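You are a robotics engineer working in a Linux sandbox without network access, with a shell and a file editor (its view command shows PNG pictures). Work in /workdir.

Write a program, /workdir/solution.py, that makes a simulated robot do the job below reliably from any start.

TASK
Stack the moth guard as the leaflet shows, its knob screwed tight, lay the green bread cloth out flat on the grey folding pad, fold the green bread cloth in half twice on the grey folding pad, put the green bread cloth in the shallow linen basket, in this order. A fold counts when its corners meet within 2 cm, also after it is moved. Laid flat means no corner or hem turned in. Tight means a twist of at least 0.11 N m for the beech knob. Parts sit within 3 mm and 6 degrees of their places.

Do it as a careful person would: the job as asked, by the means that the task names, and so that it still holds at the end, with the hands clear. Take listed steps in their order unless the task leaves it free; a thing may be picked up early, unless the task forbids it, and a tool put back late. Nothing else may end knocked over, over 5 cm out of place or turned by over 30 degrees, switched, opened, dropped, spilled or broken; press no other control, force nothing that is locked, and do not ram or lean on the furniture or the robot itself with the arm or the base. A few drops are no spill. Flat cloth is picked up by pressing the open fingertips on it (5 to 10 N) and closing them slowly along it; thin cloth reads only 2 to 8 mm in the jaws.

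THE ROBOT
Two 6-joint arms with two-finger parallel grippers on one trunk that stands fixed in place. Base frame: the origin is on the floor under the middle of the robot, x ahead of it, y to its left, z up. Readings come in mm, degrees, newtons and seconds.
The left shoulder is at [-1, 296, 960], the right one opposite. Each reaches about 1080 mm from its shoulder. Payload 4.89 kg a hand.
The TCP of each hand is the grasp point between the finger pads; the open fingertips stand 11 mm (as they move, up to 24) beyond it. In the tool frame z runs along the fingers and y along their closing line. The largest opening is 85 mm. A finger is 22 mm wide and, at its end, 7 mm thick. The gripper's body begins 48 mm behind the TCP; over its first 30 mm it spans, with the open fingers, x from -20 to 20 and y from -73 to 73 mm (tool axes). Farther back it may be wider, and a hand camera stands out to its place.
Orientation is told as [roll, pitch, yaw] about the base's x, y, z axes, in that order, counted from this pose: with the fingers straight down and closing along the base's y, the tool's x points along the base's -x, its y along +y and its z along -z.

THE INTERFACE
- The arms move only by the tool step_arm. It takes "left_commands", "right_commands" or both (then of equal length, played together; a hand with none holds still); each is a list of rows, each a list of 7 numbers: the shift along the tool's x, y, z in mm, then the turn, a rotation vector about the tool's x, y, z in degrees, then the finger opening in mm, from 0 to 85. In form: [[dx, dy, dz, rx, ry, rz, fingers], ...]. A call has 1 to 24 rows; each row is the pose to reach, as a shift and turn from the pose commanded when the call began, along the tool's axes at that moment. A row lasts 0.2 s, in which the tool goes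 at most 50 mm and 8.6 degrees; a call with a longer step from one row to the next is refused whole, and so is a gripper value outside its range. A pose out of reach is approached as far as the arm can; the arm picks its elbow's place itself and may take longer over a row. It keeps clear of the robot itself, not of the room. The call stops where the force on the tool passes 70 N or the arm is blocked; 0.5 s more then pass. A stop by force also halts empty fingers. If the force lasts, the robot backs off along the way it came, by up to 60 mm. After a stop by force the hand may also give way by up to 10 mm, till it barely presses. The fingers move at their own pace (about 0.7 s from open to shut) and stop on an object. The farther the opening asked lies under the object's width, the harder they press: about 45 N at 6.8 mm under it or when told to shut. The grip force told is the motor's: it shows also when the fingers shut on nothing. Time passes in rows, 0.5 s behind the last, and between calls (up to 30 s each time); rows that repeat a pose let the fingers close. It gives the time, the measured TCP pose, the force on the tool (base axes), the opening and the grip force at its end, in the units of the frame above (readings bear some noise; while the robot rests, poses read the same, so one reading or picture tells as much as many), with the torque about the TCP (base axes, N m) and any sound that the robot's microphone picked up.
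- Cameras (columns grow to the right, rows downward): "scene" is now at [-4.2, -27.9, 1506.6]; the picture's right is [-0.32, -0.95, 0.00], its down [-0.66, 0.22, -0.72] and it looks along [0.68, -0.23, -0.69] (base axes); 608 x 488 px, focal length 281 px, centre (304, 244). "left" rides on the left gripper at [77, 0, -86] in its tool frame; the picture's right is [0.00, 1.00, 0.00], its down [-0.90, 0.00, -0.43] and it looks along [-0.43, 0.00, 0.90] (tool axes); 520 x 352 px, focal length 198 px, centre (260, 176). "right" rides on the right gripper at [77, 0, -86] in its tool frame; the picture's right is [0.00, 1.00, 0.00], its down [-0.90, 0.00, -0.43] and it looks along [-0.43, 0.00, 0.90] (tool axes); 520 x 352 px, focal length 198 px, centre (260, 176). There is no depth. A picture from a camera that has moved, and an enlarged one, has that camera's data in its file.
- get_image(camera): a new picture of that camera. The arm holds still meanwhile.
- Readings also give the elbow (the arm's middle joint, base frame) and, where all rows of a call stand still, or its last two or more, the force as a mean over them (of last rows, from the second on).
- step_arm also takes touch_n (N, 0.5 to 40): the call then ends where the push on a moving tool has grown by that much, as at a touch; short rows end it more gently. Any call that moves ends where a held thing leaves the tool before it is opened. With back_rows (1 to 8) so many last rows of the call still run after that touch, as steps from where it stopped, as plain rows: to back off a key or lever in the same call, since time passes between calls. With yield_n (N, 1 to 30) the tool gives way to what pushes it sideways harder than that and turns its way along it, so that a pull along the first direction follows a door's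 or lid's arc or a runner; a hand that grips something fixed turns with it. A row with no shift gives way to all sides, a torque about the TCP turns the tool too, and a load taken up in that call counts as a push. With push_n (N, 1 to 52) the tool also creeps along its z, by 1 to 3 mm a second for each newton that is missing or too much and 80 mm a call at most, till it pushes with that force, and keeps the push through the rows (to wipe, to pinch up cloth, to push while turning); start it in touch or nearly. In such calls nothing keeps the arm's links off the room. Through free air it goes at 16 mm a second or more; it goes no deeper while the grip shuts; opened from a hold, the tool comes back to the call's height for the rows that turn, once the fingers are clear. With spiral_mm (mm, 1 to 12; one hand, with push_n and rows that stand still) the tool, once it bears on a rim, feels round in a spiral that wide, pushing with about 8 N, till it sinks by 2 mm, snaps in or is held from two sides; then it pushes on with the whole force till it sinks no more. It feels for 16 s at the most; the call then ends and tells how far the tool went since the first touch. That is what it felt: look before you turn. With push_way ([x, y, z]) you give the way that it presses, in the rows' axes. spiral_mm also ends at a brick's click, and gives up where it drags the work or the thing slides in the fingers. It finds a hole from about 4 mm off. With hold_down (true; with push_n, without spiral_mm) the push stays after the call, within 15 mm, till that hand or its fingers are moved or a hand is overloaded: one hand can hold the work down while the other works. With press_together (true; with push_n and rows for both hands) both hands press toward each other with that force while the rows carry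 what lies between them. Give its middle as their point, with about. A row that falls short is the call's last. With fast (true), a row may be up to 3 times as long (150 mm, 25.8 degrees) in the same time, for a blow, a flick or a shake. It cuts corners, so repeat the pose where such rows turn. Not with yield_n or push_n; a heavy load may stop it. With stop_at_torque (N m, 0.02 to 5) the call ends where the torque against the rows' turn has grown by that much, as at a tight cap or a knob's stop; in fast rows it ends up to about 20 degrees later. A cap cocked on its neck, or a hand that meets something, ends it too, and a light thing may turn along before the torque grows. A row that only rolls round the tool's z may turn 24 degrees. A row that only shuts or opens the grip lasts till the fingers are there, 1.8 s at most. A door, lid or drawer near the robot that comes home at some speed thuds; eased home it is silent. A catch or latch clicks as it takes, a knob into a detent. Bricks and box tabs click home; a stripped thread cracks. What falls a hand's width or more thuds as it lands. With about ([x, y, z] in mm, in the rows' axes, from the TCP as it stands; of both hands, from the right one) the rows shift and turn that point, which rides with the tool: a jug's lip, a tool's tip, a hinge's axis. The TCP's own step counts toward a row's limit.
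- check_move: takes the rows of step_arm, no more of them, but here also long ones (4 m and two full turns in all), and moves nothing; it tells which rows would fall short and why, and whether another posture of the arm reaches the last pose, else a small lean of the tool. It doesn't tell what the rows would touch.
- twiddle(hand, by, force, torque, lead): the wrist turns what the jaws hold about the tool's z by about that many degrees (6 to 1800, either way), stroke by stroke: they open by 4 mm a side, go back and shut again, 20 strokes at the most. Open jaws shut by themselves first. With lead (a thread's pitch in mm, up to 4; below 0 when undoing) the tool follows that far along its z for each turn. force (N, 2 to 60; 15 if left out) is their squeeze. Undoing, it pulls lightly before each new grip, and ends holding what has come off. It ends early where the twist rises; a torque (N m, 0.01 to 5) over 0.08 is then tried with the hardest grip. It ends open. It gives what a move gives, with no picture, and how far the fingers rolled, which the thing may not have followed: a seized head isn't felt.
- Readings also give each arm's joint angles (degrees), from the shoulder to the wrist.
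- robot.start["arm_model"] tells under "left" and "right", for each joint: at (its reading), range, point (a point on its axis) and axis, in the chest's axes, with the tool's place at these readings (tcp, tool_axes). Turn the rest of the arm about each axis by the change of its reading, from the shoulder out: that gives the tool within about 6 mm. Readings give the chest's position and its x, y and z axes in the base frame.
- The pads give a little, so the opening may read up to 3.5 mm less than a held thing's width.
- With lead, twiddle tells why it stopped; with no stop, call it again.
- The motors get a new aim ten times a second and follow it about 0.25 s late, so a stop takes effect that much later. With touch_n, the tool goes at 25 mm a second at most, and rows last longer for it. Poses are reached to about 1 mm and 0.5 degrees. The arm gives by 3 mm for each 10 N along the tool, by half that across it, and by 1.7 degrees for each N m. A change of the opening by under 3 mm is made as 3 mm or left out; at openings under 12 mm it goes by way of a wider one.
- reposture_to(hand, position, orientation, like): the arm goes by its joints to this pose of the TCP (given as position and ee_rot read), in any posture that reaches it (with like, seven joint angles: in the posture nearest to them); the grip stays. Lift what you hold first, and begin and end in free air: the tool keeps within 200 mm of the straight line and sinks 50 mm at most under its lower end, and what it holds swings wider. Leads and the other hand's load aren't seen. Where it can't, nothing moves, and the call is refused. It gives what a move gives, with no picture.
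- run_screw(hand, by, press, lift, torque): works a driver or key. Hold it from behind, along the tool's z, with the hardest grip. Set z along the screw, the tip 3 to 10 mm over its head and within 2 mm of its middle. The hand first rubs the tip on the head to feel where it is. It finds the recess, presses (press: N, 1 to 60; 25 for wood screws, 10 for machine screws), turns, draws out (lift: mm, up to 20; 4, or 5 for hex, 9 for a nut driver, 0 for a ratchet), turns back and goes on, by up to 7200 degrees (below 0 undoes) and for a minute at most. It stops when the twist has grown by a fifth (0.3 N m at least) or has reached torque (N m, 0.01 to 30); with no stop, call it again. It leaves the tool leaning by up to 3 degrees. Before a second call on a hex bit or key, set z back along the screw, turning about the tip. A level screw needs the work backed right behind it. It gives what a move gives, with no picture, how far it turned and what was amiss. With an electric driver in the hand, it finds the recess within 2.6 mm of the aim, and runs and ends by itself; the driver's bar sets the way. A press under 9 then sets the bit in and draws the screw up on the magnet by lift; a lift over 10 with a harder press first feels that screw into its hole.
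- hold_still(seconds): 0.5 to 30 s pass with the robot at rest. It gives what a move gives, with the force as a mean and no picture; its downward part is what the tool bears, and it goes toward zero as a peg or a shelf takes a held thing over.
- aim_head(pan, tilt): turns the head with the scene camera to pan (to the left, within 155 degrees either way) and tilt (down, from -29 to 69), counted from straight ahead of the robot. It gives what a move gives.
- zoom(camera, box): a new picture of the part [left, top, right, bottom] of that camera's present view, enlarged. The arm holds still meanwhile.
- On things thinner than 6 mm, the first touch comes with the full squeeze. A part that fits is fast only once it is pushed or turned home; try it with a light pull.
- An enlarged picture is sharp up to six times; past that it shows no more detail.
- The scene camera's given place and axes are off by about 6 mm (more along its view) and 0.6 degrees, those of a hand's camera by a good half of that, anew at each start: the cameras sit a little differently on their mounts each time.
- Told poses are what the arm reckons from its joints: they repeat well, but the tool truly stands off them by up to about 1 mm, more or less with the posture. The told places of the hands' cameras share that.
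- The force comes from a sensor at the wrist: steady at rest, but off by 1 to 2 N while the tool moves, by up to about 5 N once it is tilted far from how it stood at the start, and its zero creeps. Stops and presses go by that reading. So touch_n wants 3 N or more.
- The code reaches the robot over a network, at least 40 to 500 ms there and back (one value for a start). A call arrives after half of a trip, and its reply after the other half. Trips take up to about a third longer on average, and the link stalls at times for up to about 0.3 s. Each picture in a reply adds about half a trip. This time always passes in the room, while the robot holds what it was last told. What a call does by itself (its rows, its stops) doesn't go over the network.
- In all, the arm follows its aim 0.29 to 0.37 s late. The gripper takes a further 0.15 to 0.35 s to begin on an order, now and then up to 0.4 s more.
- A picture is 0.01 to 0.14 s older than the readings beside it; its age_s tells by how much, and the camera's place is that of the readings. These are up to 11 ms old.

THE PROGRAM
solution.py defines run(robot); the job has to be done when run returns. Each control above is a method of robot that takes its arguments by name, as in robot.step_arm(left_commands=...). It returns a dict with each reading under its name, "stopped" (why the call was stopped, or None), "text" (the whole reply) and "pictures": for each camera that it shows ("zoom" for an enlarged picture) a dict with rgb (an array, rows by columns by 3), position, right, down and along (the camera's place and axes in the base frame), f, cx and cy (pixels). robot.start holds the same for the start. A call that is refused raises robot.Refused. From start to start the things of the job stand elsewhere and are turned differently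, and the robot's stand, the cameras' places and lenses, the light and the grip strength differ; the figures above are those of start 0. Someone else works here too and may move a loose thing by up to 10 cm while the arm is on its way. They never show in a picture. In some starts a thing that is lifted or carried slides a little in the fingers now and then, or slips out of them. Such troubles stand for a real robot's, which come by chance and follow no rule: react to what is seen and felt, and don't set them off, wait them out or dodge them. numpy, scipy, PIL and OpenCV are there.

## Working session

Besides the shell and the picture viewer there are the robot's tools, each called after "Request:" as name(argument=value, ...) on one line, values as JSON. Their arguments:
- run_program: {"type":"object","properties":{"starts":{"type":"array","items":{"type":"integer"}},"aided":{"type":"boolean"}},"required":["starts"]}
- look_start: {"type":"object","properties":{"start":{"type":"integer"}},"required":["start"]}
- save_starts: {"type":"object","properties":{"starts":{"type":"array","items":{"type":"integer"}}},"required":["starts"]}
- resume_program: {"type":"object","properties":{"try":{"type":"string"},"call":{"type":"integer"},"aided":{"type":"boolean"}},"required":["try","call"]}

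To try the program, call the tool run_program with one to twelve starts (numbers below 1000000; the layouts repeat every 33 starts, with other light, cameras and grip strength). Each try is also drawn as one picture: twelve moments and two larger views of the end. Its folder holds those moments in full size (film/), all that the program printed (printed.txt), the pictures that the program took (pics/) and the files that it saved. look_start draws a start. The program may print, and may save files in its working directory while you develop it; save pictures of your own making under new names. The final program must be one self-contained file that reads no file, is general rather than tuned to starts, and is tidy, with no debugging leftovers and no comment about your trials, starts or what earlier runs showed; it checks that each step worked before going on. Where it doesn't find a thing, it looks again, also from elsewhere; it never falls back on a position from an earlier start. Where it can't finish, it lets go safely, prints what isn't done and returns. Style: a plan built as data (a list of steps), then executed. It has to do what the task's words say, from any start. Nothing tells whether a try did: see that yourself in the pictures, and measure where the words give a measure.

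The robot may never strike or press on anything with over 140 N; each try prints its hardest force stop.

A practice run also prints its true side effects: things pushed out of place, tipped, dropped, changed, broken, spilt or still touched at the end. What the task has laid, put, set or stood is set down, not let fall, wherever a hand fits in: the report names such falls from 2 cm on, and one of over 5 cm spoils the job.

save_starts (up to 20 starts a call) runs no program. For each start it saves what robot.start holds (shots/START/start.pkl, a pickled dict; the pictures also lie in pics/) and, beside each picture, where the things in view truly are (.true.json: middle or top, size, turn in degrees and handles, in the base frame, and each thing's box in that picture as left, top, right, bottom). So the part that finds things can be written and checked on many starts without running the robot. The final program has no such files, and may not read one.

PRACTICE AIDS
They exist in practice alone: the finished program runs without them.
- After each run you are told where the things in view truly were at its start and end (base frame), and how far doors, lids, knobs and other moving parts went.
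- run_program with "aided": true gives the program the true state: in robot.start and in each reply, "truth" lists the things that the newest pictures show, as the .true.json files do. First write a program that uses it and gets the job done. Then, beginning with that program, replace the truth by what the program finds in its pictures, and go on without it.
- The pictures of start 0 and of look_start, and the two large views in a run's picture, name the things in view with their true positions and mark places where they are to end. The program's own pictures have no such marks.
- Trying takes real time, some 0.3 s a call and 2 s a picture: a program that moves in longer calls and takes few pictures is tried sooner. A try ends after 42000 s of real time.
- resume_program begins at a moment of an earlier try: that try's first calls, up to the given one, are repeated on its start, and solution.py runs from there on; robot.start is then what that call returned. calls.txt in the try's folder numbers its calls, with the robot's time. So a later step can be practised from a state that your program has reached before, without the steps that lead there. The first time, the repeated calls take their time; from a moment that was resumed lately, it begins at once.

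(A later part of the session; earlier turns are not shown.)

```bash
cd /workdir && cat src/f_cloth.py
```

```text
# ---------------------------------------------------------------- the cloth

class Cloth:
    """Handles the cloth. Hands are placed by their tips; a hand's yaw is the way in which the cloth leaves it."""

    TIP = 20.0
    OVERHANG = 16.0
    GAP = 3.5
    INSET = 14.0

    def __init__(self, room):
        self.room, self.body = room, room.body
        self.side = 358.0
        self.splay = {"left": 45, "right": 45}
        self.lean = {"left": 48, "right": 48}
        self.edge = None
        self.idle = 0.0

    def tip(self, hand):
        p, axes = self.body.aim[hand]
        return p + self.TIP * axes[:, 2]

    def span(self):
        return norm(self.tip("left") - self.tip("right"))

    def holds(self, hand):
        return self.body.opening[hand] == 0 and self.body.width(hand) > 1.0

    def check_hold(self, *hands):
        if not all(map(self.holds, hands)):
            raise Miss("the cloth has slipped from the jaws")

    def stance(self, hand, tip, yaw, opening=30):
        """The least leaning pose that brings a hand's tip to a place, and how easy it is."""
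        radial, options = bearing(tip - self.body.reach[hand].base), []
        for lean in range(0, 73, 4):
            for aside in (0, 20, -20, 40) if lean else (0,):
                axes = tool_axes(yaw, lean, radial + aside)
                pose = tip - self.TIP * axes[:, 2], axes
                options.append((pose, self.room.ease(hand, [pose], opening)))
                if options[-1][1] > 6:
                    return options[-1]
        return max(options, key=lambda option: option[1])

    def carry(self, *stops, **options):
        """Moves through stops that map hands to (tip, yaw)."""
        ways = {hand: [(*self.stance(hand, *stop[hand])[0], None) for stop in stops] for hand in stops[0]}
        return self.body.travel(ways, **options)

    def abreast(self, middle, span, yaw):
        """A stop with both hands side by side, facing a bearing."""
        return {hand: (middle + side * span / 2 * heading(yaw + 90), yaw - side * self.splay[hand])
                for hand, side in SIDES.items()}

    def lip(self, hand, place, opening=0, yaw=None, lean=None):
        """The row that puts the lower fingertip at a place, with one finger above the other and the camera outward."""
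        yaw = self.edge.yaw if yaw is None else yaw
        axes = tool_axes(yaw - 90 * SIDES[hand], self.lean[hand] if lean is None else lean, yaw)
        return place + axes @ [0, SIDES[hand] * opening / 2, -finger_length(opening)], axes, opening

    def feel_edge(self):
        """Finds the table's near edge with both hands, and how far they can lean there."""
        room, body, pad, points = self.room, self.body, self.room.pad, []
        for hand, side in SIDES.items():
            def row(x, z):
                return self.lip(hand, pad.at(x, 140 * side, z), 60, pad.yaw, 42)
            for x in -pad.half - np.array([38, 70, 100]):
                room.hop(hand, *row(x, 12))
                if not body.go(hand, *row(x, -10), touch_n=4, pace=4)["stopped"]:
                    break
            if not body.go(hand, *row(x + 48, -10), touch_n=3, pace=2)["stopped"]:
                raise Miss("the table's edge is not beside the pad")
            points.append(at_height(pad.at(0, 140 * side) + body.pose(hand)[0] - row(0, 0)[0], room.z))
            body.go(hand, body.aim[hand][0] - 15 * pad.x)
        self.edge = Frame(np.mean(points, 0), bearing(points[0] - points[1]) - 90)
        room.park(*HANDS)
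        if abs(self.edge.yaw - pad.yaw) > 2.5:
            raise Miss("the table's edge does not run along the pad")
        for hand, side in SIDES.items():
            for self.lean[hand] in (48, 45, 42, 39, 36, 32):
                way = [self.lip(hand, self.edge.at(x, y * side, z), opening)
                       for y in (65 + 65 * side, 190) for x, z, opening in ((-44, 250, 0), (-44, 10, 0), (-38, -26, 70))]
                if body.reaches(hand, room.over(hand, *way[0]) + way):
                    break

    def overview(self):
        """The cloth's outline; it is looked for on the pad first and then to both sides."""
        room = self.room
        for y in (0, -330, 200):
            outline = Outline(room.sweep(room.pad.at(0, y)), room.pad.at(0, y, 2))
            if outline.area > 8000:
                return outline
        raise Miss("the cloth is not in sight")

    def setting(self, hand, place, yaw, opening, shift=0.0):
        """The least leaning pose that sets the fingertips on the table and can slide them, and how easy it is."""
        options = []
        for lean in sorted(range(-40, 41, 8), key=abs):
            axes = tool_axes(yaw, lean)
            p = at_height(place, self.room.z) - axes @ [11 * np.sign(lean), 0, finger_length(opening)]
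            options.append(((p, axes), min(4, self.room.ease(hand, [(p, axes), (p + shift, axes)], opening))))
        return max(options, key=lambda option: option[1])

    def hover(self, places, opening, shift=0.0):
        """Brings open fingertips over the cloth; places maps hands to (place, yaw)."""
        poses = {hand: self.setting(hand, *places[hand], opening, shift)[0] for hand in places}
        self.body.travel({hand: self.room.over(hand, p + 24 * UP, axes, opening) for hand, (p, axes) in poses.items()})

    def press(self, *hands):
        """Sets the hovering fingertips on the cloth, noting first what the force sensors read in free air."""
        self.idle = max(-3.0, *(self.body.force(hand)[2] for hand in hands))
        for hand in hands:
            if not self.body.go(hand, self.body.aim[hand][0] - 40 * UP, touch_n=4, pace=4)["stopped"]:
                raise Miss("the fingers have missed the table")

    def glide(self, hands, pivot, *stops):
        """Slides and turns the cloth under the fingertips, so that a point of it passes stops (place, angle);
        then lifts them."""
        body, track = self.body, [(np.zeros(3), 0.0)]
        for place, angle in stops:
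            shift, turned = track[-1]
            track += [(shift + min(1, 1.6 * t) * (at_height(place - pivot, 0) - shift), turned + t * (angle - turned))
                      for t in np.linspace(0, 1, 2 + int(abs(angle - turned) / 7.5))[1:]]
        ways = {h: [(pivot + shift + turn(UP, angle) @ (body.aim[h][0] - pivot), turn(UP, angle) @ body.aim[h][1], None)
                    for shift, angle in track[1:]] for h in hands}
        body.travel(ways, pace=14, push_n=4 + self.idle, push_way=(-UP @ body.aim[hands[-1]][1]).tolist())
        with suppress(Slip):
            body.travel({h: [(body.aim[h][0] + 40 * UP, None, None)] for h in hands})

    def swivel(self, middle, angle, place, rest):
        """Turns the cloth about its middle at a place, and slides it on to where it is to rest."""
        self.hover({"right": (middle, self.edge.yaw - 90 * round(angle / 240))}, 85)
        self.press("right")
        self.glide(["right"], middle, (place, angle), (rest, angle))

    def sight_end(self, hands, left, right):
        """Where the cloth's two near corners lie. One that is hidden is taken to be as far off as the other."""
        pictures, yaw, errors = [self.body.look(h) for h in hands], bearing(left - right) - 90, []
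        for picture, corner, side in ((pictures[0], left, 1), (pictures[-1], right, -1)):
            with suppress(Miss):
                errors.append(near_corner(picture, corner, yaw, side) - corner)
        return (left + errors[0], right + errors[-1]) if errors else (left, right)

    def offer(self, left, right, y, overhang=OVERHANG):
        """Slides the end between two corners out over the table's edge; gives the width of that end."""
        end, width = Frame((left + right) / 2, bearing(left - right) - 90), norm(left - right)
        wide = width > 0.75 * self.side
        across = {h: side * (width / 2 - 52) for h, side in SIDES.items()} if wide else {"right": 0}
        self.hover({h: (end.at(58, a), end.yaw) for h, a in across.items()}, 60 if wide else 85)
        left, right = self.sight_end(across, left, right)
        self.press(*across)
        self.glide(list(across), (left + right) / 2, (self.edge.at(-overhang, y), self.edge.yaw + 90 - bearing(left - right)))
        return norm(left - right)

    def clamp(self, across, wiping, overhang=OVERHANG):
        """Scoops the overhang up with the lower fingers and shuts the jaws on it; across maps hands to places.
        Wiping hands first run outward along the hem with their jaws ajar, which opens a corner that is bent."""
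        room, body, edge, gap = self.room, self.body, self.edge, self.GAP

        def row(hand, x, z, opening, inward=24):
            return self.lip(hand, edge.at(-x, across[hand] - SIDES[hand] * inward * (hand in wiping), z), opening)
        under = [(overhang + 16, -22, 70), (overhang, -30, 70), (gap, -30, 70)]
        body.travel({h: room.over(h, *row(h, overhang + 16, 25, 70), height=110) + [row(h, *stop) for stop in under]
                     for h in across})
        rise = [(gap, -23, 62), (gap + 2, -18, 56), (gap + 4, -14, 50), (gap + 4, -8, 42), (gap + 1, -2, 34), (gap, 2, 26), (2, 3, 17)]
        wipe = (24, 24, 24, 19, 14, 9, 4)
        with suppress(Slip):
            body.travel({h: [row(h, *stop) for stop in rise] + [row(h, 1, 3, 9 * (h in wiping), inward) for inward in wipe]
                         for h in across})
        body.travel({h: [row(h, 1, 3, 9 * (h in wiping), 0), row(h, 1, 3, 0, 0)] for h in across}, pace=5)
        self.check_hold(*across)
        self.splay = {h: 90 for h in HANDS}

    def release(self, *hands):
        body = self.body
        body.travel({h: [(None, None, 56), (body.aim[h][0] + 70 * UP - 30 * body.aim[h][1][:, 2], None, None)]
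                     for h in hands}, pace=20)

    def let_go(self):
        """Puts the cloth down on the pad if a hand may hold it, and takes both hands away."""
        room, body, pad = self.room, self.body, self.room.pad
        shut = [h for h in HANDS if body.opening[h] == 0 and body.width(h) < 20]
        for hand in HANDS:
            if hand not in shut:
                if pad.local(self.tip(hand))[0] < 25 - pad.half and self.tip(hand)[2] < room.z + 50:
                    body.go(hand, body.aim[hand][0] - 35 * pad.x + 8 * UP)
                room.park(hand)
        if any(self.tip(h)[2] > room.z + 25 or pad.local(self.tip(h))[0] < -200 for h in shut):
            span = np.clip(self.span(), 160, 220) * (len(shut) - 1)
            body.travel({h: [(body.aim[h][0] + 150 * (self.tip(h)[2] < room.z + 150) * UP, None, None)] for h in shut})
            stops = [self.abreast(pad.at(x, 20, z), span, pad.yaw) for x, z in ((-150, 500), (-70, 450), (-50, 300), (-70, 40))]
            self.carry(*({h: stop[h] for h in shut} for stop in stops), pace=30)
        if shut:
            self.release(*shut)
            room.park(*HANDS)


class Spreader(Cloth):
    """Lays the cloth out flat: it finds corners by letting it hang, and lays it down from two of them."""

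    BLUNT = 8.5

    def grab_heap(self, outline):
        """The right hand takes the cloth wherever it is thickest."""
        room, body = self.room, self.body
        depth = ndimage.distance_transform_edt(outline.mask & (self.edge.local(outline.plan.xy)[..., 0] > 0))
        inner = outline.plan.xy[depth > 0.8 * depth.max()]
        grips = [self.stance("right", at_height(random.choice(inner), room.z + 5), random.uniform(-30, 60), 60)
                 for _ in range(8)]
        p, axes = max(grips, key=lambda grip: min(grip[1], 6) - grip[0][1][2, 2])[0]
        room.hop("right", p + 90 * UP, axes, 56)
        body.travel({"right": [(p + z * UP, None, None) for z in range(44, -16, -4)]}, touch_n=3)
        body.go("right", opening=0, push_n=5)
        self.check_hold("right")
        body.go("right", body.reach["right"].nearest(p + 200 * UP, axes))

    def sight_lowest(self, taker, holder, yaw):
        """The lowest tip of the hanging cloth, seen from three sides once it is so low that the table is behind it."""
        room, body = self.room, self.body
        aim = at_height(self.tip(holder), room.z + 240)
        for _ in range(4):
            self.check_hold(holder)
            pictures = []
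            for turned in (-33, 33, 0):
                room.hop(taker, aim + 95 * UP - 175 * heading(yaw + turned), tool_axes(yaw + turned, 52), 85, height=0)
                pictures.append(body.look(taker, aim, 135))
            tip = lowest_tip(pictures, self.tip(holder), room.z + 60)
            above = 90 if tip is None else tip[2] - aim[2]
            if -75 < above < 15:
                return tip
            place = self.tip(holder) - (above + 35) * UP
            if place[2] < room.z + 300:
                break
            self.carry({holder: (place, -45 * SIDES[holder])})
        raise Miss("the cloth does not hang from the hand")

    def take_lowest(self, taker, holder, height=640):
        """One hand lifts the cloth and the other takes its lowest point; where that eludes it, it aims nearer the middle."""
        room, body = self.room, self.body
        place = room.pad.at(-110, 40, height)
        yaw = bearing(place - body.reach[taker].base) - 8 * SIDES[taker]
        self.carry({holder: (place, -45 * SIDES[holder])})
        for bite, depth, inward in ((14, 9, 0), (24, 4, 0.4), (36, 0, 0.8)):
            tip = self.sight_lowest(taker, holder, yaw)
            goal = tip + bite * UP + inward * at_height(place - tip, 0)
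            axes = max((tool_axes(yaw + turned, lean) for turned in (0, 15, -15) for lean in (74, 62)), key=lambda a: min(
                6, room.ease(taker, [(goal - back * a[:, 2] - 34 * UP, a) for back in (4, 80)], 70)))
            grip = goal - depth * axes[:, 2]
            nearer = body.reach[taker].nearest(grip, axes, 8) - grip
            if norm(nearer) > 1:
                body.go(holder, body.aim[holder][0] + nearer, pace=12)
            below = grip + nearer - 34 * UP
            body.travel({taker: [(below - 70 * axes[:, 2], axes, 70), (below, None, None),
                                 (below + 34 * UP, None, None), (None, None, None), (None, None, 0)]}, pace=30)
            if self.holds(taker):
                self.splay[taker] = 70
                return
            body.travel({taker: [(None, None, 70), (below, None, None), (below - 70 * axes[:, 2], None, None)]})
        raise Miss("the lowest corner of the cloth eludes the jaws")

    def hand_over(self, holder):
        """Both hands come level and one lets go."""
        room, body = self.room, self.body
        self.carry(self.abreast(room.pad.at(-110, 40 + 50 * SIDES[holder], 560), min(self.span() - 15, 220), room.pad.yaw))
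        body.go(holder, opening=85)
        room.park(holder)

    def stretch(self, start, yaw, length):
        """Lifts the cloth by both grips, ready to be laid from a place, and draws it taut between them."""
        middle = start - 0.45 * length * heading(yaw) + (length + 70) * UP
        span = min(self.span() - 25, 380)
        self.carry(self.abreast(middle, span, wrap(yaw, 180)), pace=32)
        self.check_hold(*HANDS)
        self.carry(self.abreast(middle, min(span + 200, 1.45 * self.side), wrap(yaw, 180)), pace=4.5, touch_n=3)
        self.check_hold(*HANDS)

    def lay(self, start, yaw, length, way, slack=0):
        """Lowers the stretched cloth from a place and draws it a way along the pad, so that it trails toward a bearing.
        It sinks slowly at first, so that its corners are swept back. Near the table the right hand comes inward by some slack."""
        span, facing, stops = self.span() - 10, wrap(yaw, 180), []
        curve = [(-0.03, 1.2), (0, 1.05), (0.2, 0.97), (0.42, 0.85), (0.62, 0.69), (0.79, 0.48), (0.9, 0.28)]
        for x, z in [*(np.array(curve) * [way, length]), (way, 10)]:
            inward = slack * (z < 70)
            middle = start - x * heading(yaw) + z * UP + inward / 2 * heading(facing + 90)
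            stops.append(self.abreast(middle, span - inward, facing))
        self.carry(*stops, pace=32)
        self.check_hold(*HANDS)

    def corner_toward(self, outline, way):
        """The outline's corner that juts out farthest toward a bearing: its tip and the way inward."""
        tip = outline.rim[np.argmax(outline.rim @ heading(way)[:2])]
        for corner in outline.corners:
            if norm(corner.tip - tip) < 25:
                return at_height(corner.tip, self.room.z), bearing(corner.inward)
        near = outline.plan.xy[outline.mask & (np.linalg.norm(outline.plan.xy - tip, axis=-1) < 45)]
        return at_height(tip, self.room.z), bearing(near.mean(0) - tip)

    def pinch(self, tip, inward):
        """The right hand takes a corner: one finger stands beside its hem, and the other pushes the cloth against it."""
        body = self.body
        for opening, inset, beyond in ((38, 15, 3), (50, 22, 3), (44, 48, 0), (50, 72, -8)):
            place = tip + inset * heading(inward + 45) + (opening / 2 - beyond) * heading(inward - 45)
            self.hover({"right": (place, inward + 45)}, opening)
            self.press("right")
            p, axes = body.aim["right"]
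            with suppress(Slip):
                body.play({"right": [(p, axes, opening), (p, axes, 0)]}, push_n=8 + self.idle, push_way=(-UP @ axes).tolist())
                body.go("right", p + 12 * UP, pace=4)
                if body.width("right") > 1.4:
                    self.splay["right"] = 90
                    return
            body.go("right", p + 12 * UP, opening=30)
        raise Miss("a corner of the cloth eludes the jaws")

    def take_diagonal(self):
        """The hands take the lowest point in turn until they hold opposite corners."""
        for _ in range(3):
            for taker, holder in (HANDS[::-1], HANDS):
                self.hand_over(taker)
                self.take_lowest(taker, holder)
            if self.span() > 1.05 * self.side:
                return

    def pick_up(self, outline):
        """Gets opposite corners into the hands. Of the corners that lie open, it begins with the one across from
        the worst; if there is none, it begins anywhere."""
        quad = Quad(outline, self.edge.yaw)
        worst = quad.corners[np.argmax(quad.blunt), :2]
        corners = [corner for corner in outline.corners if self.edge.local(corner.tip)[0] > 12 and min(corner.length.values()) > 80
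                   and self.setting("right", corner.tip, bearing(corner.inward) + 45, 40)[1] > 0]
        if corners:
            corner = max(corners, key=lambda c: norm(c.tip - worst))
            self.pinch(at_height(corner.tip, self.room.z), bearing(corner.inward))
            self.body.go("right", at_height(outline.middle, self.room.z + 330) - 90 * self.edge.x, tool_axes(45))
            self.take_lowest("left", "right")
        else:
            self.grab_heap(outline)
            self.take_lowest("left", "right", 450)
        if self.span() < 1.05 * self.side:
            self.take_diagonal()

    def take_neighbours(self):
        """Gets two neighbouring corners into the hands, by way of a triangle laid down from two opposite ones."""
        yaw = self.room.pad.yaw + 215
        start = self.room.pad.at(-30, 0) + 232 * heading(yaw)
        self.stretch(start, yaw, 0.7 * self.side)
        self.lay(start, yaw, 0.59 * self.side, 240, slack=80)
        self.release("right")
        outline = self.overview()
        offsets = outline.rim - self.tip("left")[:2]
        apart = np.linalg.norm(offsets, axis=1)
        angles = np.degrees(np.arctan2(offsets[:, 1], offsets[:, 0]))
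        self.pinch(*self.corner_toward(outline, angles[apart > 0.6 * apart.max()].min() - 35))
        self.splay["left"] = 0

    def spread(self):
        """Once the cloth hangs open, lays it down with its held hem over the table's edge, where that falls open."""
        pad, edge = self.room.pad, self.edge
        start = pad.at(70, -10)
        for _ in range(5):
            self.stretch(start, edge.yaw, self.side - 20)
            tips = [self.tip(h) for h in HANDS]
            length = sheet_length(self.body.look("scene", np.mean(tips, 0) - 200 * UP, 300), *tips)
            if length:
                self.lay(start, edge.yaw, length, edge.local(start)[0] + max(74, length - 255))
                return self.release("right")
            self.take_diagonal()
            self.take_neighbours()
        raise Miss("the cloth does not hang open")

    def draw_back(self, outline):
        """Draws the part that hangs over the table's edge up onto the pad. The left hand lets go once the right
        one has the cloth under its fingers."""
        body, edge, quad = self.body, self.edge, Quad(outline, self.edge.yaw)
        places = edge.local(outline.plan.xy)
        inner = places[ndimage.distance_transform_edt(outline.mask & (places[..., 0] > 0)) > 42]
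        if not len(inner):
            raise Miss("too little of the cloth lies on the table")
        askew = wrap(bearing(quad.corners[3] - quad.corners[2]) - 90 - edge.yaw)
        hem, length = quad.corners[2:].mean(0), quad.sides[2]
        if abs(askew) > 35 or abs(length / self.side - 1) > 0.07:
            askew, hem, length = 0, edge.at(inner[:, 0].max() + 42, (inner[:, 1].min() + inner[:, 1].max()) / 2), self.side
        goal = edge.at(np.clip(edge.local(hem)[0] + 14, length + 20, length + 30), -10)
        place = edge.at(*inner[np.argmin(np.linalg.norm(inner - edge.local(hem), axis=1))])
        self.hover({"right": (place, edge.yaw + askew)}, 70, at_height(goal - hem, 0))
        self.press("right")
        if body.opening["left"] == 0:
            touching = body.aim["right"][0]
            body.go("right", touching - 4 * UP)
            self.release("left")
            self.room.park("left")
            with suppress(Slip):
                body.go("right", touching)
        self.glide(["right"], hem, (goal, -askew))

    def smooth(self, tip, outward):
        """Wipes a corner that stands up outward and presses it down."""
        self.hover({"right": (tip - 44 * outward, wrap(bearing(outward), 180))}, 0, 38 * outward)
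        self.press("right")
        p = self.body.pose("right")[0]
        self.body.travel({"right": [(p + x * outward + z * UP, None, None) for x, z in ((0, 3), (38, 3), (38, -3), (38, 24))]},
                         pace=7)

    def bluntness(self, outline):
        """How much of its most blunt corner is missing, if the cloth is spread out; otherwise infinity."""
        quad = Quad(outline, self.edge.yaw)
        spread = (quad.sides.min() > 0.88 * self.side and np.ptp(quad.sides) < 24 and quad.skew < 18
                  and np.abs(quad.tips - quad.corners).max() < 24 and quad.ragged < 20 and min(quad.hems) > 0.6)
        return quad.blunt.max() if spread else math.inf

    def take_hem(self, outline):
        """Takes the corners of the near hem; tells whether that lies straight enough for it."""
        edge = self.edge
        for left, right in permutations([at_height(corner.tip, self.room.z) for corner in outline.corners], 2):
            if (abs(norm(left - right) / self.side - 1) < 0.06 and abs(wrap(bearing(left - right) - 90 - edge.yaw)) < 25
                    and edge.local(left)[0] < edge.local(outline.middle)[0] - 70):
                half = self.offer(left, right, -15) / 2 - self.INSET
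                self.clamp({h: side * half - 15 for h, side in SIDES.items()}, HANDS)
                self.body.travel({h: [(self.body.aim[h][0] + 90 * UP + 20 * edge.x, None, None)] for h in HANDS}, pace=24)
                return True
        return False

    def flatten(self):
        """Spreads the cloth until it lies flat. A corner that stands up is smoothed. For one that is turned in,
        the cloth is first laid anew, since pressing would set the crease."""
        edge = self.edge
        self.room.posts.pop("cloth", None)
        lays = relays = draws = wipes = 0
        while True:
            outline = self.overview()
            overhangs = edge.local(outline.rim)[:, 0].min() < 2
            if self.body.opening["left"] == 0 or overhangs and draws < 2:
                draws += 1
                self.draw_back(outline)
                continue
            bluntness = math.inf if overhangs else self.bluntness(outline)
            if bluntness < (6, 7, self.BLUNT)[wipes]:
                return
            if bluntness < (20 if relays else 11.5, 11.5, 0)[wipes]:
                wipes += 1
                quad = Quad(outline, edge.yaw)
                for tip in quad.tips[quad.blunt > 6]:
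                    self.smooth(tip, unit(tip - quad.middle))
                continue
            if lays == 4:
                raise Miss("the cloth does not come to lie flat")
            relays += 1
            if relays > 1 or not self.take_hem(outline):
                relays = 0
                self.pick_up(outline)
                self.take_neighbours()
            self.spread()
            lays, draws, wipes = lays + 1, 0, 0
```

```bash
cd /workdir && cat src/d_outline.py src/g_fold.py src/h_plan.py exp/flap.py
```

```text
# ---------------------------------------------------------------- seeing the cloth

class Corner:
    """A true corner of the cloth with the hems that leave it, anticlockwise (+1) and clockwise (-1)."""

    def __init__(self, tip, hems):
        self.tip, self.hems = tip, hems
        self.way = {s: unit(h[min(len(h) - 1, 22)] - tip) for s, h in hems.items()}
        self.inward = unit(self.way[1] + self.way[-1])
        self.length = {s: 2.0 * (len(h) - 1) for s, h in hems.items()}


class Outline:
    """The cloth from above: its rim every 2 mm, which parts of that are hem, and its true corners."""

    def __init__(self, picture, centre):
        plan = self.plan = Plan(picture, centre, 340)
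        light, over_red, over_blue = log_colours(plan.rgb)
        green = over_red + 0.45 * over_blue
        middle = plan.seen & (np.abs(plan.xy - centre[:2]).max(-1) < 215)
        plain = np.percentile(green[plan.seen], 35)
        tinted = green[middle & (green > plain + 0.14)]
        full = np.median(tinted) if tinted.size > 500 else plain + 0.3
        self.green = (green - plain) / (full - plain)
        self.light = light
        core = opened(self.green > 0.7, 4) & plan.seen
        yellow = over_red < (np.median(over_red[core]) - 0.35 if core.any() else 0)
        dyed = opened((self.green > 0.45) & ~yellow & plan.seen, 1)
        dyed = ndimage.binary_propagation(core, mask=closed(dyed, 9)) & dyed
        self.mask = ndimage.binary_fill_holes(largest(closed(dyed, 13)))
        self.area = float(self.mask.sum())
        self.corners = []
        if self.area < 3000:
            return
        self.whole = not (ndimage.binary_dilation(self.mask, iterations=3) & ~plan.seen).any()
        self.middle = plan.xy[self.mask].mean(0)
        self.stripes = self.mask & opened(self.green < 0.4, 2)
        self.rim = self._trace()
        self.hem = self._hem_contrast()
        self.corners = self._find_corners()

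    def _trace(self):
        found, _ = cv2.findContours(self.mask.astype(np.uint8), cv2.RETR_EXTERNAL, cv2.CHAIN_APPROX_NONE)
        rim = found[0][:, 0].astype(float)
        if cv2.contourArea(found[0], True) < 0:
            rim = rim[::-1]
        rim = ndimage.gaussian_filter1d(rim, 1.5, axis=0, mode="wrap")
        loop = np.vstack([rim, rim[:1]])
        run = np.r_[0, np.cumsum(np.linalg.norm(np.diff(loop, axis=0), axis=1))]
        marks = np.linspace(0, run[-1], int(run[-1] / 2), endpoint=False)
        return np.stack([np.interp(marks, run, loop[:, k]) for k in (0, 1)], -1) + self.plan.origin

    def _hem_contrast(self):
        """How plainly the stitched line of a hem runs beside each point of the rim."""
        smooth = ndimage.gaussian_filter1d(self.rim, 2.0, axis=0, mode="wrap")
        ahead = np.roll(smooth, -2, 0) - np.roll(smooth, 2, 0)
        inward = left_of(ahead) / np.maximum(np.linalg.norm(ahead, axis=1, keepdims=True), 1e-6)
        depths = np.arange(2.0, 18.1, 0.5)
        strip = sample(self.light, smooth[:, None] + inward[:, None] * depths[:, None] - self.plan.origin)
        line = np.minimum(strip[:, :-14], strip[:, 14:]) - strip[:, 7:-7]
        line = ndimage.median_filter(ndimage.maximum_filter1d(line, 3, axis=1), (9, 1), mode="wrap")
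        return line.max(1)

    def _find_corners(self):
        rim, count = self.rim, len(self.rim)
        ahead, behind = np.roll(rim, -12, 0) - np.roll(rim, -2, 0), np.roll(rim, 2, 0) - np.roll(rim, 12, 0)
        bend = np.degrees(np.arctan2((left_of(behind) * ahead).sum(1), (behind * ahead).sum(1)))
        jut = np.linalg.norm(rim - (np.roll(rim, 6, 0) + np.roll(rim, -6, 0)) / 2, axis=1) * np.sign(bend)
        peaks = np.flatnonzero((jut == ndimage.maximum_filter1d(jut, 15, mode="wrap")) & (bend > 58) & (bend < 122))
        kinks = (np.abs(bend) > 33) & (np.abs(jut) == ndimage.maximum_filter1d(np.abs(jut), 9, mode="wrap"))
        hemmed = self.hem > 0.035
        lost = ~ndimage.minimum_filter1d(ndimage.maximum_filter1d(hemmed, 13, mode="wrap"), 13, mode="wrap")
        corners = []
        for peak in peaks:
            hems = {}
            for sense in (1, -1):
                order = (peak + sense * np.arange(min(count - 1, 190))) % count
                stops = np.flatnonzero((kinks | lost)[order[8:]])
                end = 8 + stops[0] if len(stops) else len(order) - 1
                near = np.flatnonzero(kinks[order[end:end + 8]])
                end += near[0] if len(near) else 0
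                if end >= 16 and hemmed[order[7:16]].mean() > 0.6:
                    hems[sense] = rim[order[:end + 1]]
            if len(hems) == 2:
                corner = Corner(rim[peak], hems)
                spot = np.linalg.norm(self.plan.xy - corner.tip - 52 * corner.inward, axis=-1) < 36
                if self.stripes[spot].mean() > 0.06:
                    corners.append(corner)
        return corners


class Quad:
    """Four straight sides fitted to an outline. Seen toward a bearing, its corners are listed anticlockwise
    from the near left one, and its sides from the near one."""

    def __init__(self, outline, toward):
        rim = outline.rim
        yaw = toward + wrap(cv2.minAreaRect(rim.astype(np.float32))[2] - toward, 90)
        normals = np.array([heading(yaw + turned)[:2] for turned in (180, 270, 0, 90)])
        offsets = (rim @ normals.T).max(0)
        for _ in range(6):
            apart = rim @ normals.T - offsets
            owner = np.argmax(apart, 1)
            for k in range(4):
                weights = (owner == k) / (1 + (apart[:, k] / 4) ** 2) + 1e-9
                across = np.linalg.eigh(np.cov(rim.T, aweights=weights, bias=True))[1][:, 0]
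                normals[k] = across * np.sign(across @ normals[k])
                offsets[k] = np.average(rim, 0, weights) @ normals[k]
        self.corners = np.array([at_height(np.linalg.lstsq(normals[[k - 1, k]], offsets[[k - 1, k]], rcond=None)[0],
                                           outline.plan.z) for k in range(4)])
        self.sides = np.linalg.norm(np.roll(self.corners, -1, 0) - self.corners, axis=1)
        self.middle = self.corners.mean(0)
        self.yaw = bearing(self.corners[0] - self.corners[1]) - 90
        self.skew = abs(norm(self.corners[0] - self.corners[2]) - norm(self.corners[1] - self.corners[3]))
        self.tips = np.array([at_height(self._tip(rim, corner[:2]), outline.plan.z) for corner in self.corners])
        self.blunt = np.array([np.linalg.norm(rim - tip[:2], axis=1).min() for tip in self.tips])
        self.ragged = np.abs((rim @ normals.T - offsets).max(1)).max()
        self.hems = [((outline.hem > 0.035) & (owner == k)).sum() / (1 + (owner == k).sum()) for k in range(4)]

    @staticmethod
    def _tip(rim, corner):
        """Where the stretches of the rim on both sides of a corner would meet."""
        nearest = np.argmin(np.linalg.norm(rim - corner, axis=1))
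        runs = [rim[(nearest + sense * np.arange(9, 32)) % len(rim)] for sense in (1, -1)]
        normals = [np.linalg.eigh(np.cov(run.T))[1][:, 0] for run in runs]
        return corner + np.linalg.lstsq(normals, [n @ (run.mean(0) - corner) for n, run in zip(normals, runs)], 0.2)[0]


def cloth_edge(picture, start, end, outward, within):
    """How far outward of a line on the table the cloth's edge runs."""
    offsets = np.arange(-within, within, 0.5)
    pixels = picture.pixel(np.linspace(start, end, 25)[:, None] + offsets[:, None] * outward)
    seen = sample(np.pad(picture.free, 1).astype(float), pixels + 1) > 0.99
    green = np.where(seen, sample(tint(picture.rgb, "green"), pixels), np.nan)[:, seen.any(0)]
    if green.shape[1] > 20:
        green = np.nanpercentile(green, 65, axis=0)
        dyed = ndimage.binary_opening(green > np.percentile(green, 93) - 0.17, iterations=3)
        if dyed.any() and not dyed[-8:].any():
            return offsets[seen.any(0)][dyed].max()
    raise Miss("the edge of the cloth is not where it should be")


def near_corner(picture, guess, yaw, side):
    """Where the cloth's near corner on a side lies, seen toward a bearing."""
    ahead, outward = heading(yaw), side * heading(yaw + 90)
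    for first, last, within in ((20, 70, 45), (6, 30, 16)):
        guess = guess + outward * cloth_edge(picture, guess + first * ahead, guess + last * ahead, outward, within)
        guess = guess - ahead * cloth_edge(picture, guess - 5 * outward, guess - 0.8 * last * outward, -ahead, within)
    return guess


def silhouette(picture):
    """The pixels that show the hanging cloth."""
    green, over_red = tint(picture.rgb, "green"), log_colours(picture.rgb)[1]
    plain, full = np.percentile(green[picture.free], (50, 96))
    dyed = (green > plain + max(0.11, 0.42 * (full - plain))) & (over_red > np.median(over_red[picture.free]) + 0.04)
    dyed = opened(dyed & picture.free, 1)
    linked = cv2.dilate(dyed.astype(np.uint8), disc(12))
    return closed(dyed & ndimage.binary_propagation(opened(closed(dyed, 3), 12), mask=linked), 11)


def lowest_tip(pictures, grip, floor):
    """The lowest tip of the cloth that hangs under a grip, or None. One of the pictures may miss it edge-on."""
    gaps = [cv2.distanceTransform((~np.pad(silhouette(p), 200)).astype(np.uint8), cv2.DIST_L2, 5) / p.f for p in pictures]
    upward = UP + 0.15 * unit(at_height(grip - pictures[-1].position, 0))
    low, high = at_height(grip - 150, floor), grip + [150, 150, -70]
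    for cell in (4.0, 1.0):
        points = np.stack(np.meshgrid(*(np.arange(a, b, cell) for a, b in zip(low, high))), -1).reshape(-1, 3)
        apart = np.sort([sample(gap, picture.pixel(points) + 200) * np.linalg.norm(points - picture.position, axis=1)
                         for picture, gap in zip(pictures, gaps)], axis=0)
        astray = np.maximum(0, apart[1] - cell) + np.maximum(0, apart[2] - 28)
        best = np.argmin(points @ upward + 0.7 * apart.sum(0) + 3 * astray)
        low, high = points[best] - 14, points[best] + 14
    return points[best] if astray[best] < 10 else None


def sheet_length(picture, left, right):
    """How far a cloth hangs down from two grips, or None if it does not hang open under both."""
    across, down = np.meshgrid(np.arange(-220, 221, 4.0), np.arange(0, 430, 4.0))
    points = (left + right) / 2 + across[..., None] * unit(right - left) - down[..., None] * UP
    green = sample(blurred(tint(picture.rgb, "green"), 1.5), picture.pixel(points))
    plain, full = np.median(green[down > 370]), np.percentile(green[(np.abs(across) < 90) & (np.abs(down - 70) < 35)], 60)
    cloth = largest(closed(opened(green > plain + max(0.1, (full - plain) / 2), 1), 6))
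    columns = [np.abs(across - 95 * side) < 28 for side in (1, -1)]
    if min(cloth[column & (np.abs(down - 215) < 35)].mean() for column in columns) > 0.3:
        return np.clip(max(down[cloth & column].max() for column in columns), 270, 350)
    return None


class Folder(Spreader):
    """Folds the cloth and puts it away. Its near end is slid over the table's edge, so that the jaws get all layers."""

    TOLERANCE = {2: 17, 4: 16}
    BITE = 30.0

    def __init__(self, room):
        super().__init__(room)
        self.sizes = {}

    def dangle(self, hand, frame, place, least):
        """The least leaning row in which a hand holds the cloth at a place in a frame."""
        rows = [self.lip(hand, frame.at(*place), 0, frame.yaw, lean) for lean in range(least, 69, 4)]
        return max(rows, key=lambda row: min(6, self.body.reach[hand].margin(*row[:2])))

    def withdraw(self):
        """Opens both hands and draws their lower fingers out from under the hem."""
        ways, back = {}, -self.edge.x
        for hand, side in SIDES.items():
            p, axes = self.body.aim[hand]
            p = p + 13 * side * axes[:, 1]
            ways[hand] = [(p + shift, None, 30) for shift in (0, 0, 0, 40 * back + 6 * UP, 65 * back + 50 * UP)]
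        self.body.travel(ways, pace=14)

    def double(self, quad, length, y, layers, lead):
        """Hangs the cloth by its near end, draws its lower half onto the pad and lays the upper half back on that.
        The hands end ahead of the lower hem by a lead (x, y), since the held hem falls back when it is let go."""
        body, edge = self.body, self.edge
        width = self.offer(*quad.corners[:2], y)
        half = width / 2 - self.INSET

        def move(frame, way, wider=0.0, **options):
            body.travel({h: [self.dangle(h, frame, (x, side * (half + wider), z), self.lean[h]) for x, z in way]
                         for h, side in SIDES.items()}, **options)
            self.check_hold(*HANDS)
        self.clamp({h: y + side * half for h, side in SIDES.items()}, HANDS if layers == 1 else ["right"])
        track = Frame(edge.at(0, y), edge.yaw)
        move(track, [(10, 50)])
        move(track, [(10, 50)], 9, touch_n=3, pace=0.6)
        half = max(half, self.span() / 2 - 1)
        move(track, [(46, length - 40), (36, length + 10), (-39, length + 10), (-39, length - 100)], pace=30)
        hem = 275 - 0.655 * length
        move(track, [(56, length - 105), (190, 0.62 * length), (275, 0.48 * length), (245, 0.38 * length),
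                     (hem + 110, 0.3 * length), (hem + 72, 0.2 * length)], pace=22)
        left, right = (track.at(hem + 10, side * width / 2, layers) for side in SIDES.values())
        for way in ([(11, 58)], [(3, 34), (0, 9 + 2 * layers), (-3, 9 + 2 * layers)]):
            left, right = self.sight_end(HANDS, left, right)
            end = Frame(at_height((left + right) / 2, self.room.z), bearing(left - right) - 90)
            move(Frame(end.at(*lead), end.yaw), way, pace=14)
        self.withdraw()
        self.room.park("left")

    def misfit(self, quad, layers):
        """About how far the corners of the folded cloth are apart, from how much larger it is than it should be."""
        width, depth = self.sizes[layers]
        if layers == 2 and quad.sides[0] < quad.sides[1]:
            width, depth = depth, width
        excess = np.abs(quad.sides - [width, depth, width, depth])
        halved = np.array([width, depth]) < 0.75 * self.side
        return max(norm(excess.reshape(2, 2).max(0) * (1 + halved)), quad.blunt.max(), quad.ragged)

    def inspect(self, layers, outline=None, allowance=0):
        quad = Quad(outline or self.overview(), self.edge.yaw)
        if self.misfit(quad, layers) > self.TOLERANCE[layers] + allowance:
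            raise Undone("the corners of the cloth do not meet")
        return quad

    def fold_once(self):
        outline = self.overview()
        if self.bluntness(outline) > self.BLUNT + 1.5:
            raise Undone("the cloth does not lie flat")
        quad = Quad(outline, self.edge.yaw)
        length = quad.sides[1::2].mean()
        self.sizes[2] = quad.sides[2] + 2, length / 2 - 1
        self.double(quad, length - 3, -15, 1, (self.OVERHANG + 13, -7))
        self.inspect(2)

    def fold_again(self):
        """Turns the strip end-on, which may bend it until it is hung up, and doubles it."""
        edge, quad = self.edge, self.inspect(2)
        width, length = sorted(quad.sides.reshape(2, 2).mean(0))
        self.sizes[4] = width + 2, length / 2 - 2
        if quad.sides[0] > quad.sides[1]:
            self.swivel(quad.middle, edge.yaw + 95 - quad.yaw, *(edge.at(length / 2 + x, 40) for x in (-8, 6)))
            quad = self.inspect(2, allowance=18)
        self.double(quad, length - 3, 72, 2, (self.OVERHANG + 11.5 + 0.4 * (48 - self.lean["right"]), 1))
        self.inspect(4)

    def lay_in(self, length):
        """Sets the hanging tip of the cloth into a far corner of the basket and lays the rest down toward the near one."""
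        body, basket = self.body, self.room.basket
        floor, far = Frame(at_height(basket.centre, self.room.z + 5), basket.yaw - 45), 1.1 * basket.half
        curve = [(0, 1.22, 10), (0, 1, 10), (0.17, 0.85, 14), (0.36, 0.72, 18), (0.52, 0.52, 34), (0.66, 0.28, 42)]
        way = [((far - x * length, 0, z * length), lean) for x, z, lean in curve]
        body.travel({"right": [self.dangle("right", floor, *stop) for stop in way]}, pace=16)
        way = [((-0.56 * basket.half, 0, z), lean) for z, lean in ((45, 38), (15, 31))]
        body.travel({"right": [self.dangle("right", floor, *stop) for stop in way]}, pace=8)
        self.check_hold("right")
        p, axes = body.aim["right"]
        body.travel({"right": [(p - back * axes[:, 2], None, 18) for back in (0, 0, 0, 70)]}, pace=12)

    def stow(self):
        """Carries the folded cloth by its four corners, so that they stay together, and lays it into the basket."""
        room, body, edge = self.room, self.body, self.edge
        room.find_basket()
        quad = self.inspect(4)
        if edge.local(quad.middle)[1] < -room.pad.half:
            raise Undone("the cloth has left the pad")
        outward = quad.corners[np.argmax(quad.hems + np.roll(quad.hems, 1))] - quad.middle
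        self.swivel(quad.middle, 1.03 * wrap(edge.yaw + 180 - bearing(outward)),
                    *(edge.at(norm(outward) + x, 0) for x in (20, -self.BITE)))
        self.clamp({"right": 0}, (), self.BITE)
        length = 2 * norm(outward) - self.BITE
        way = [(edge, (10, 0, 60), 38), (edge, (85, 0, length - 20), 10), (edge, (105, 0, length + 70), 10),
               (room.basket, (-30, 0, length + 30), 10)]
        body.travel({"right": [self.dangle("right", *stop) for stop in way]}, pace=24)
        self.check_hold("right")
        room.see_basket(body.look("right"))
        self.lay_in(length)
        picture = room.view("right", at_height(room.basket.centre, room.z), 400, 190)
        room.see_basket(picture)
        quad = self.inspect(4, Outline(picture, at_height(room.basket.centre, room.z + 9)), allowance=8)
        if np.abs(room.basket.local(quad.corners)).max() > room.basket.half:
            raise Undone("the cloth lies over the basket's rim")
        room.park(*HANDS)


# ---------------------------------------------------------------- the plan

LEAFLET = [RING, CAPSULE, RING, CAPSULE, RING, CAPSULE, RING]
PATIENCE = 90 * 60
Step = namedtuple("Step", "goal action let_go tries")


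def make_plan(room):
    guard, cloth = Guard(room, LEAFLET), Folder(room)
    rest = partial(room.park, *HANDS)
    stacking = [Step(f"stack part {number}, a {kind.name}", partial(guard.stack, kind), guard.let_go, 6)
                for number, kind in enumerate(LEAFLET, 1)]
    return [
        Step("measure the hand cameras", room.calibrate, rest, 2),
        Step("find the pad and the basket", room.survey, rest, 3),
        *stacking[:2],
        Step("stand the knob clear of the growing stack", guard.stand_knob, guard.let_go, 6),
        *stacking[2:],
        Step("screw the knob tight", guard.screw_knob, guard.let_go, 6),
        Step("find the table's edge", cloth.feel_edge, cloth.let_go, 3),
        Step("lay the cloth out flat", cloth.flatten, cloth.let_go, 20),
        Step("fold the cloth in half", cloth.fold_once, cloth.let_go, 10),
        Step("fold the cloth in half again", cloth.fold_again, cloth.let_go, 7),
        Step("put the cloth in the basket", cloth.stow, cloth.let_go, 5),
    ]


def execute(plan, body):
    """Does the steps in order, going back when an earlier result is lost; gives the steps that are not done."""
    misses, index = [0] * len(plan), 0
    while index < len(plan):
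        step = plan[index]
        try:
            step.action()
            index += 1
        except Miss as miss:
            print(f"Could not {step.goal}: {miss}.")
            for _ in range(3):
                with suppress(Miss):
                    step.let_go()
                    break
            misses[index] += 1
            spent = misses[index] >= step.tries or body.state["time_s"] > PATIENCE
            index -= isinstance(miss, Undone)
            if spent:
                break
    return plan[index:]


def run(robot):
    body = Body(robot)
    left = execute(make_plan(Room(body)), body)
    print("Not done: " + "; ".join(step.goal for step in left) if left else "The job is done.")
_LIMIT=2400
def _bl(s):
    c=T3(s); L=s.edge.local(s.tip('left')); o=np.argsort(c[:,2])[:2]; bl,br=o[np.argsort(-c[o,1])]; return c[bl,:2]-L
def _spread(self):
    pad, edge = self.room.pad, self.edge
    start = pad.at(70, -10)
    for _ in range(5):
        self.stretch(start, edge.yaw, self.side - 20)
        tips = [self.tip(h) for h in HANDS]
        look=lambda:self.body.look("scene", np.mean(tips, 0) - 200 * UP, 300)
        length = sheet_length(look(), *tips)
        if length:
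            mid,span=np.mean(tips,0),self.span(); res=[(0,_bl(self))]
            for sp in (45,90,0,-45,0):
                self.splay['left']=sp
                self.carry(self.abreast(mid,span-8+sp/9,edge.yaw)); look(); res.append((sp,_bl(self)))
            say('SWEEPW',*[f"{a}:{_fmt(b.round())}" for a,b in res])
            self.splay['left']=max(res[1:],key=lambda r:r[1][1]-0.3*abs(r[1][0]-30))[0]
            self.stretch(start, edge.yaw, self.side - 20); look(); say('SWEEPW chosen',self.splay['left'],_bl(self).round())
            self.lay(start, edge.yaw, length, edge.local(start)[0] + max(74, length - 255))
            return self.release("right")
        self.take_diagonal()
        self.take_neighbours()
def _run(robot):
    room=Room(Body(robot)); plan=make_plan(room); execute(plan[:2],room.body)
    c=room.pad.at(-70,275); room.posts['guard']=[(*c[:2],room.z+25,40),(*c[:2],room.z+175,35)]
    C=_G['C']; C.feel_edge(); room.posts.pop('cloth')
    C.pick_up(C.overview()); C.take_neighbours(); _spread(C); C.draw_back(C.overview()); C.bluntness(C.overview())
```

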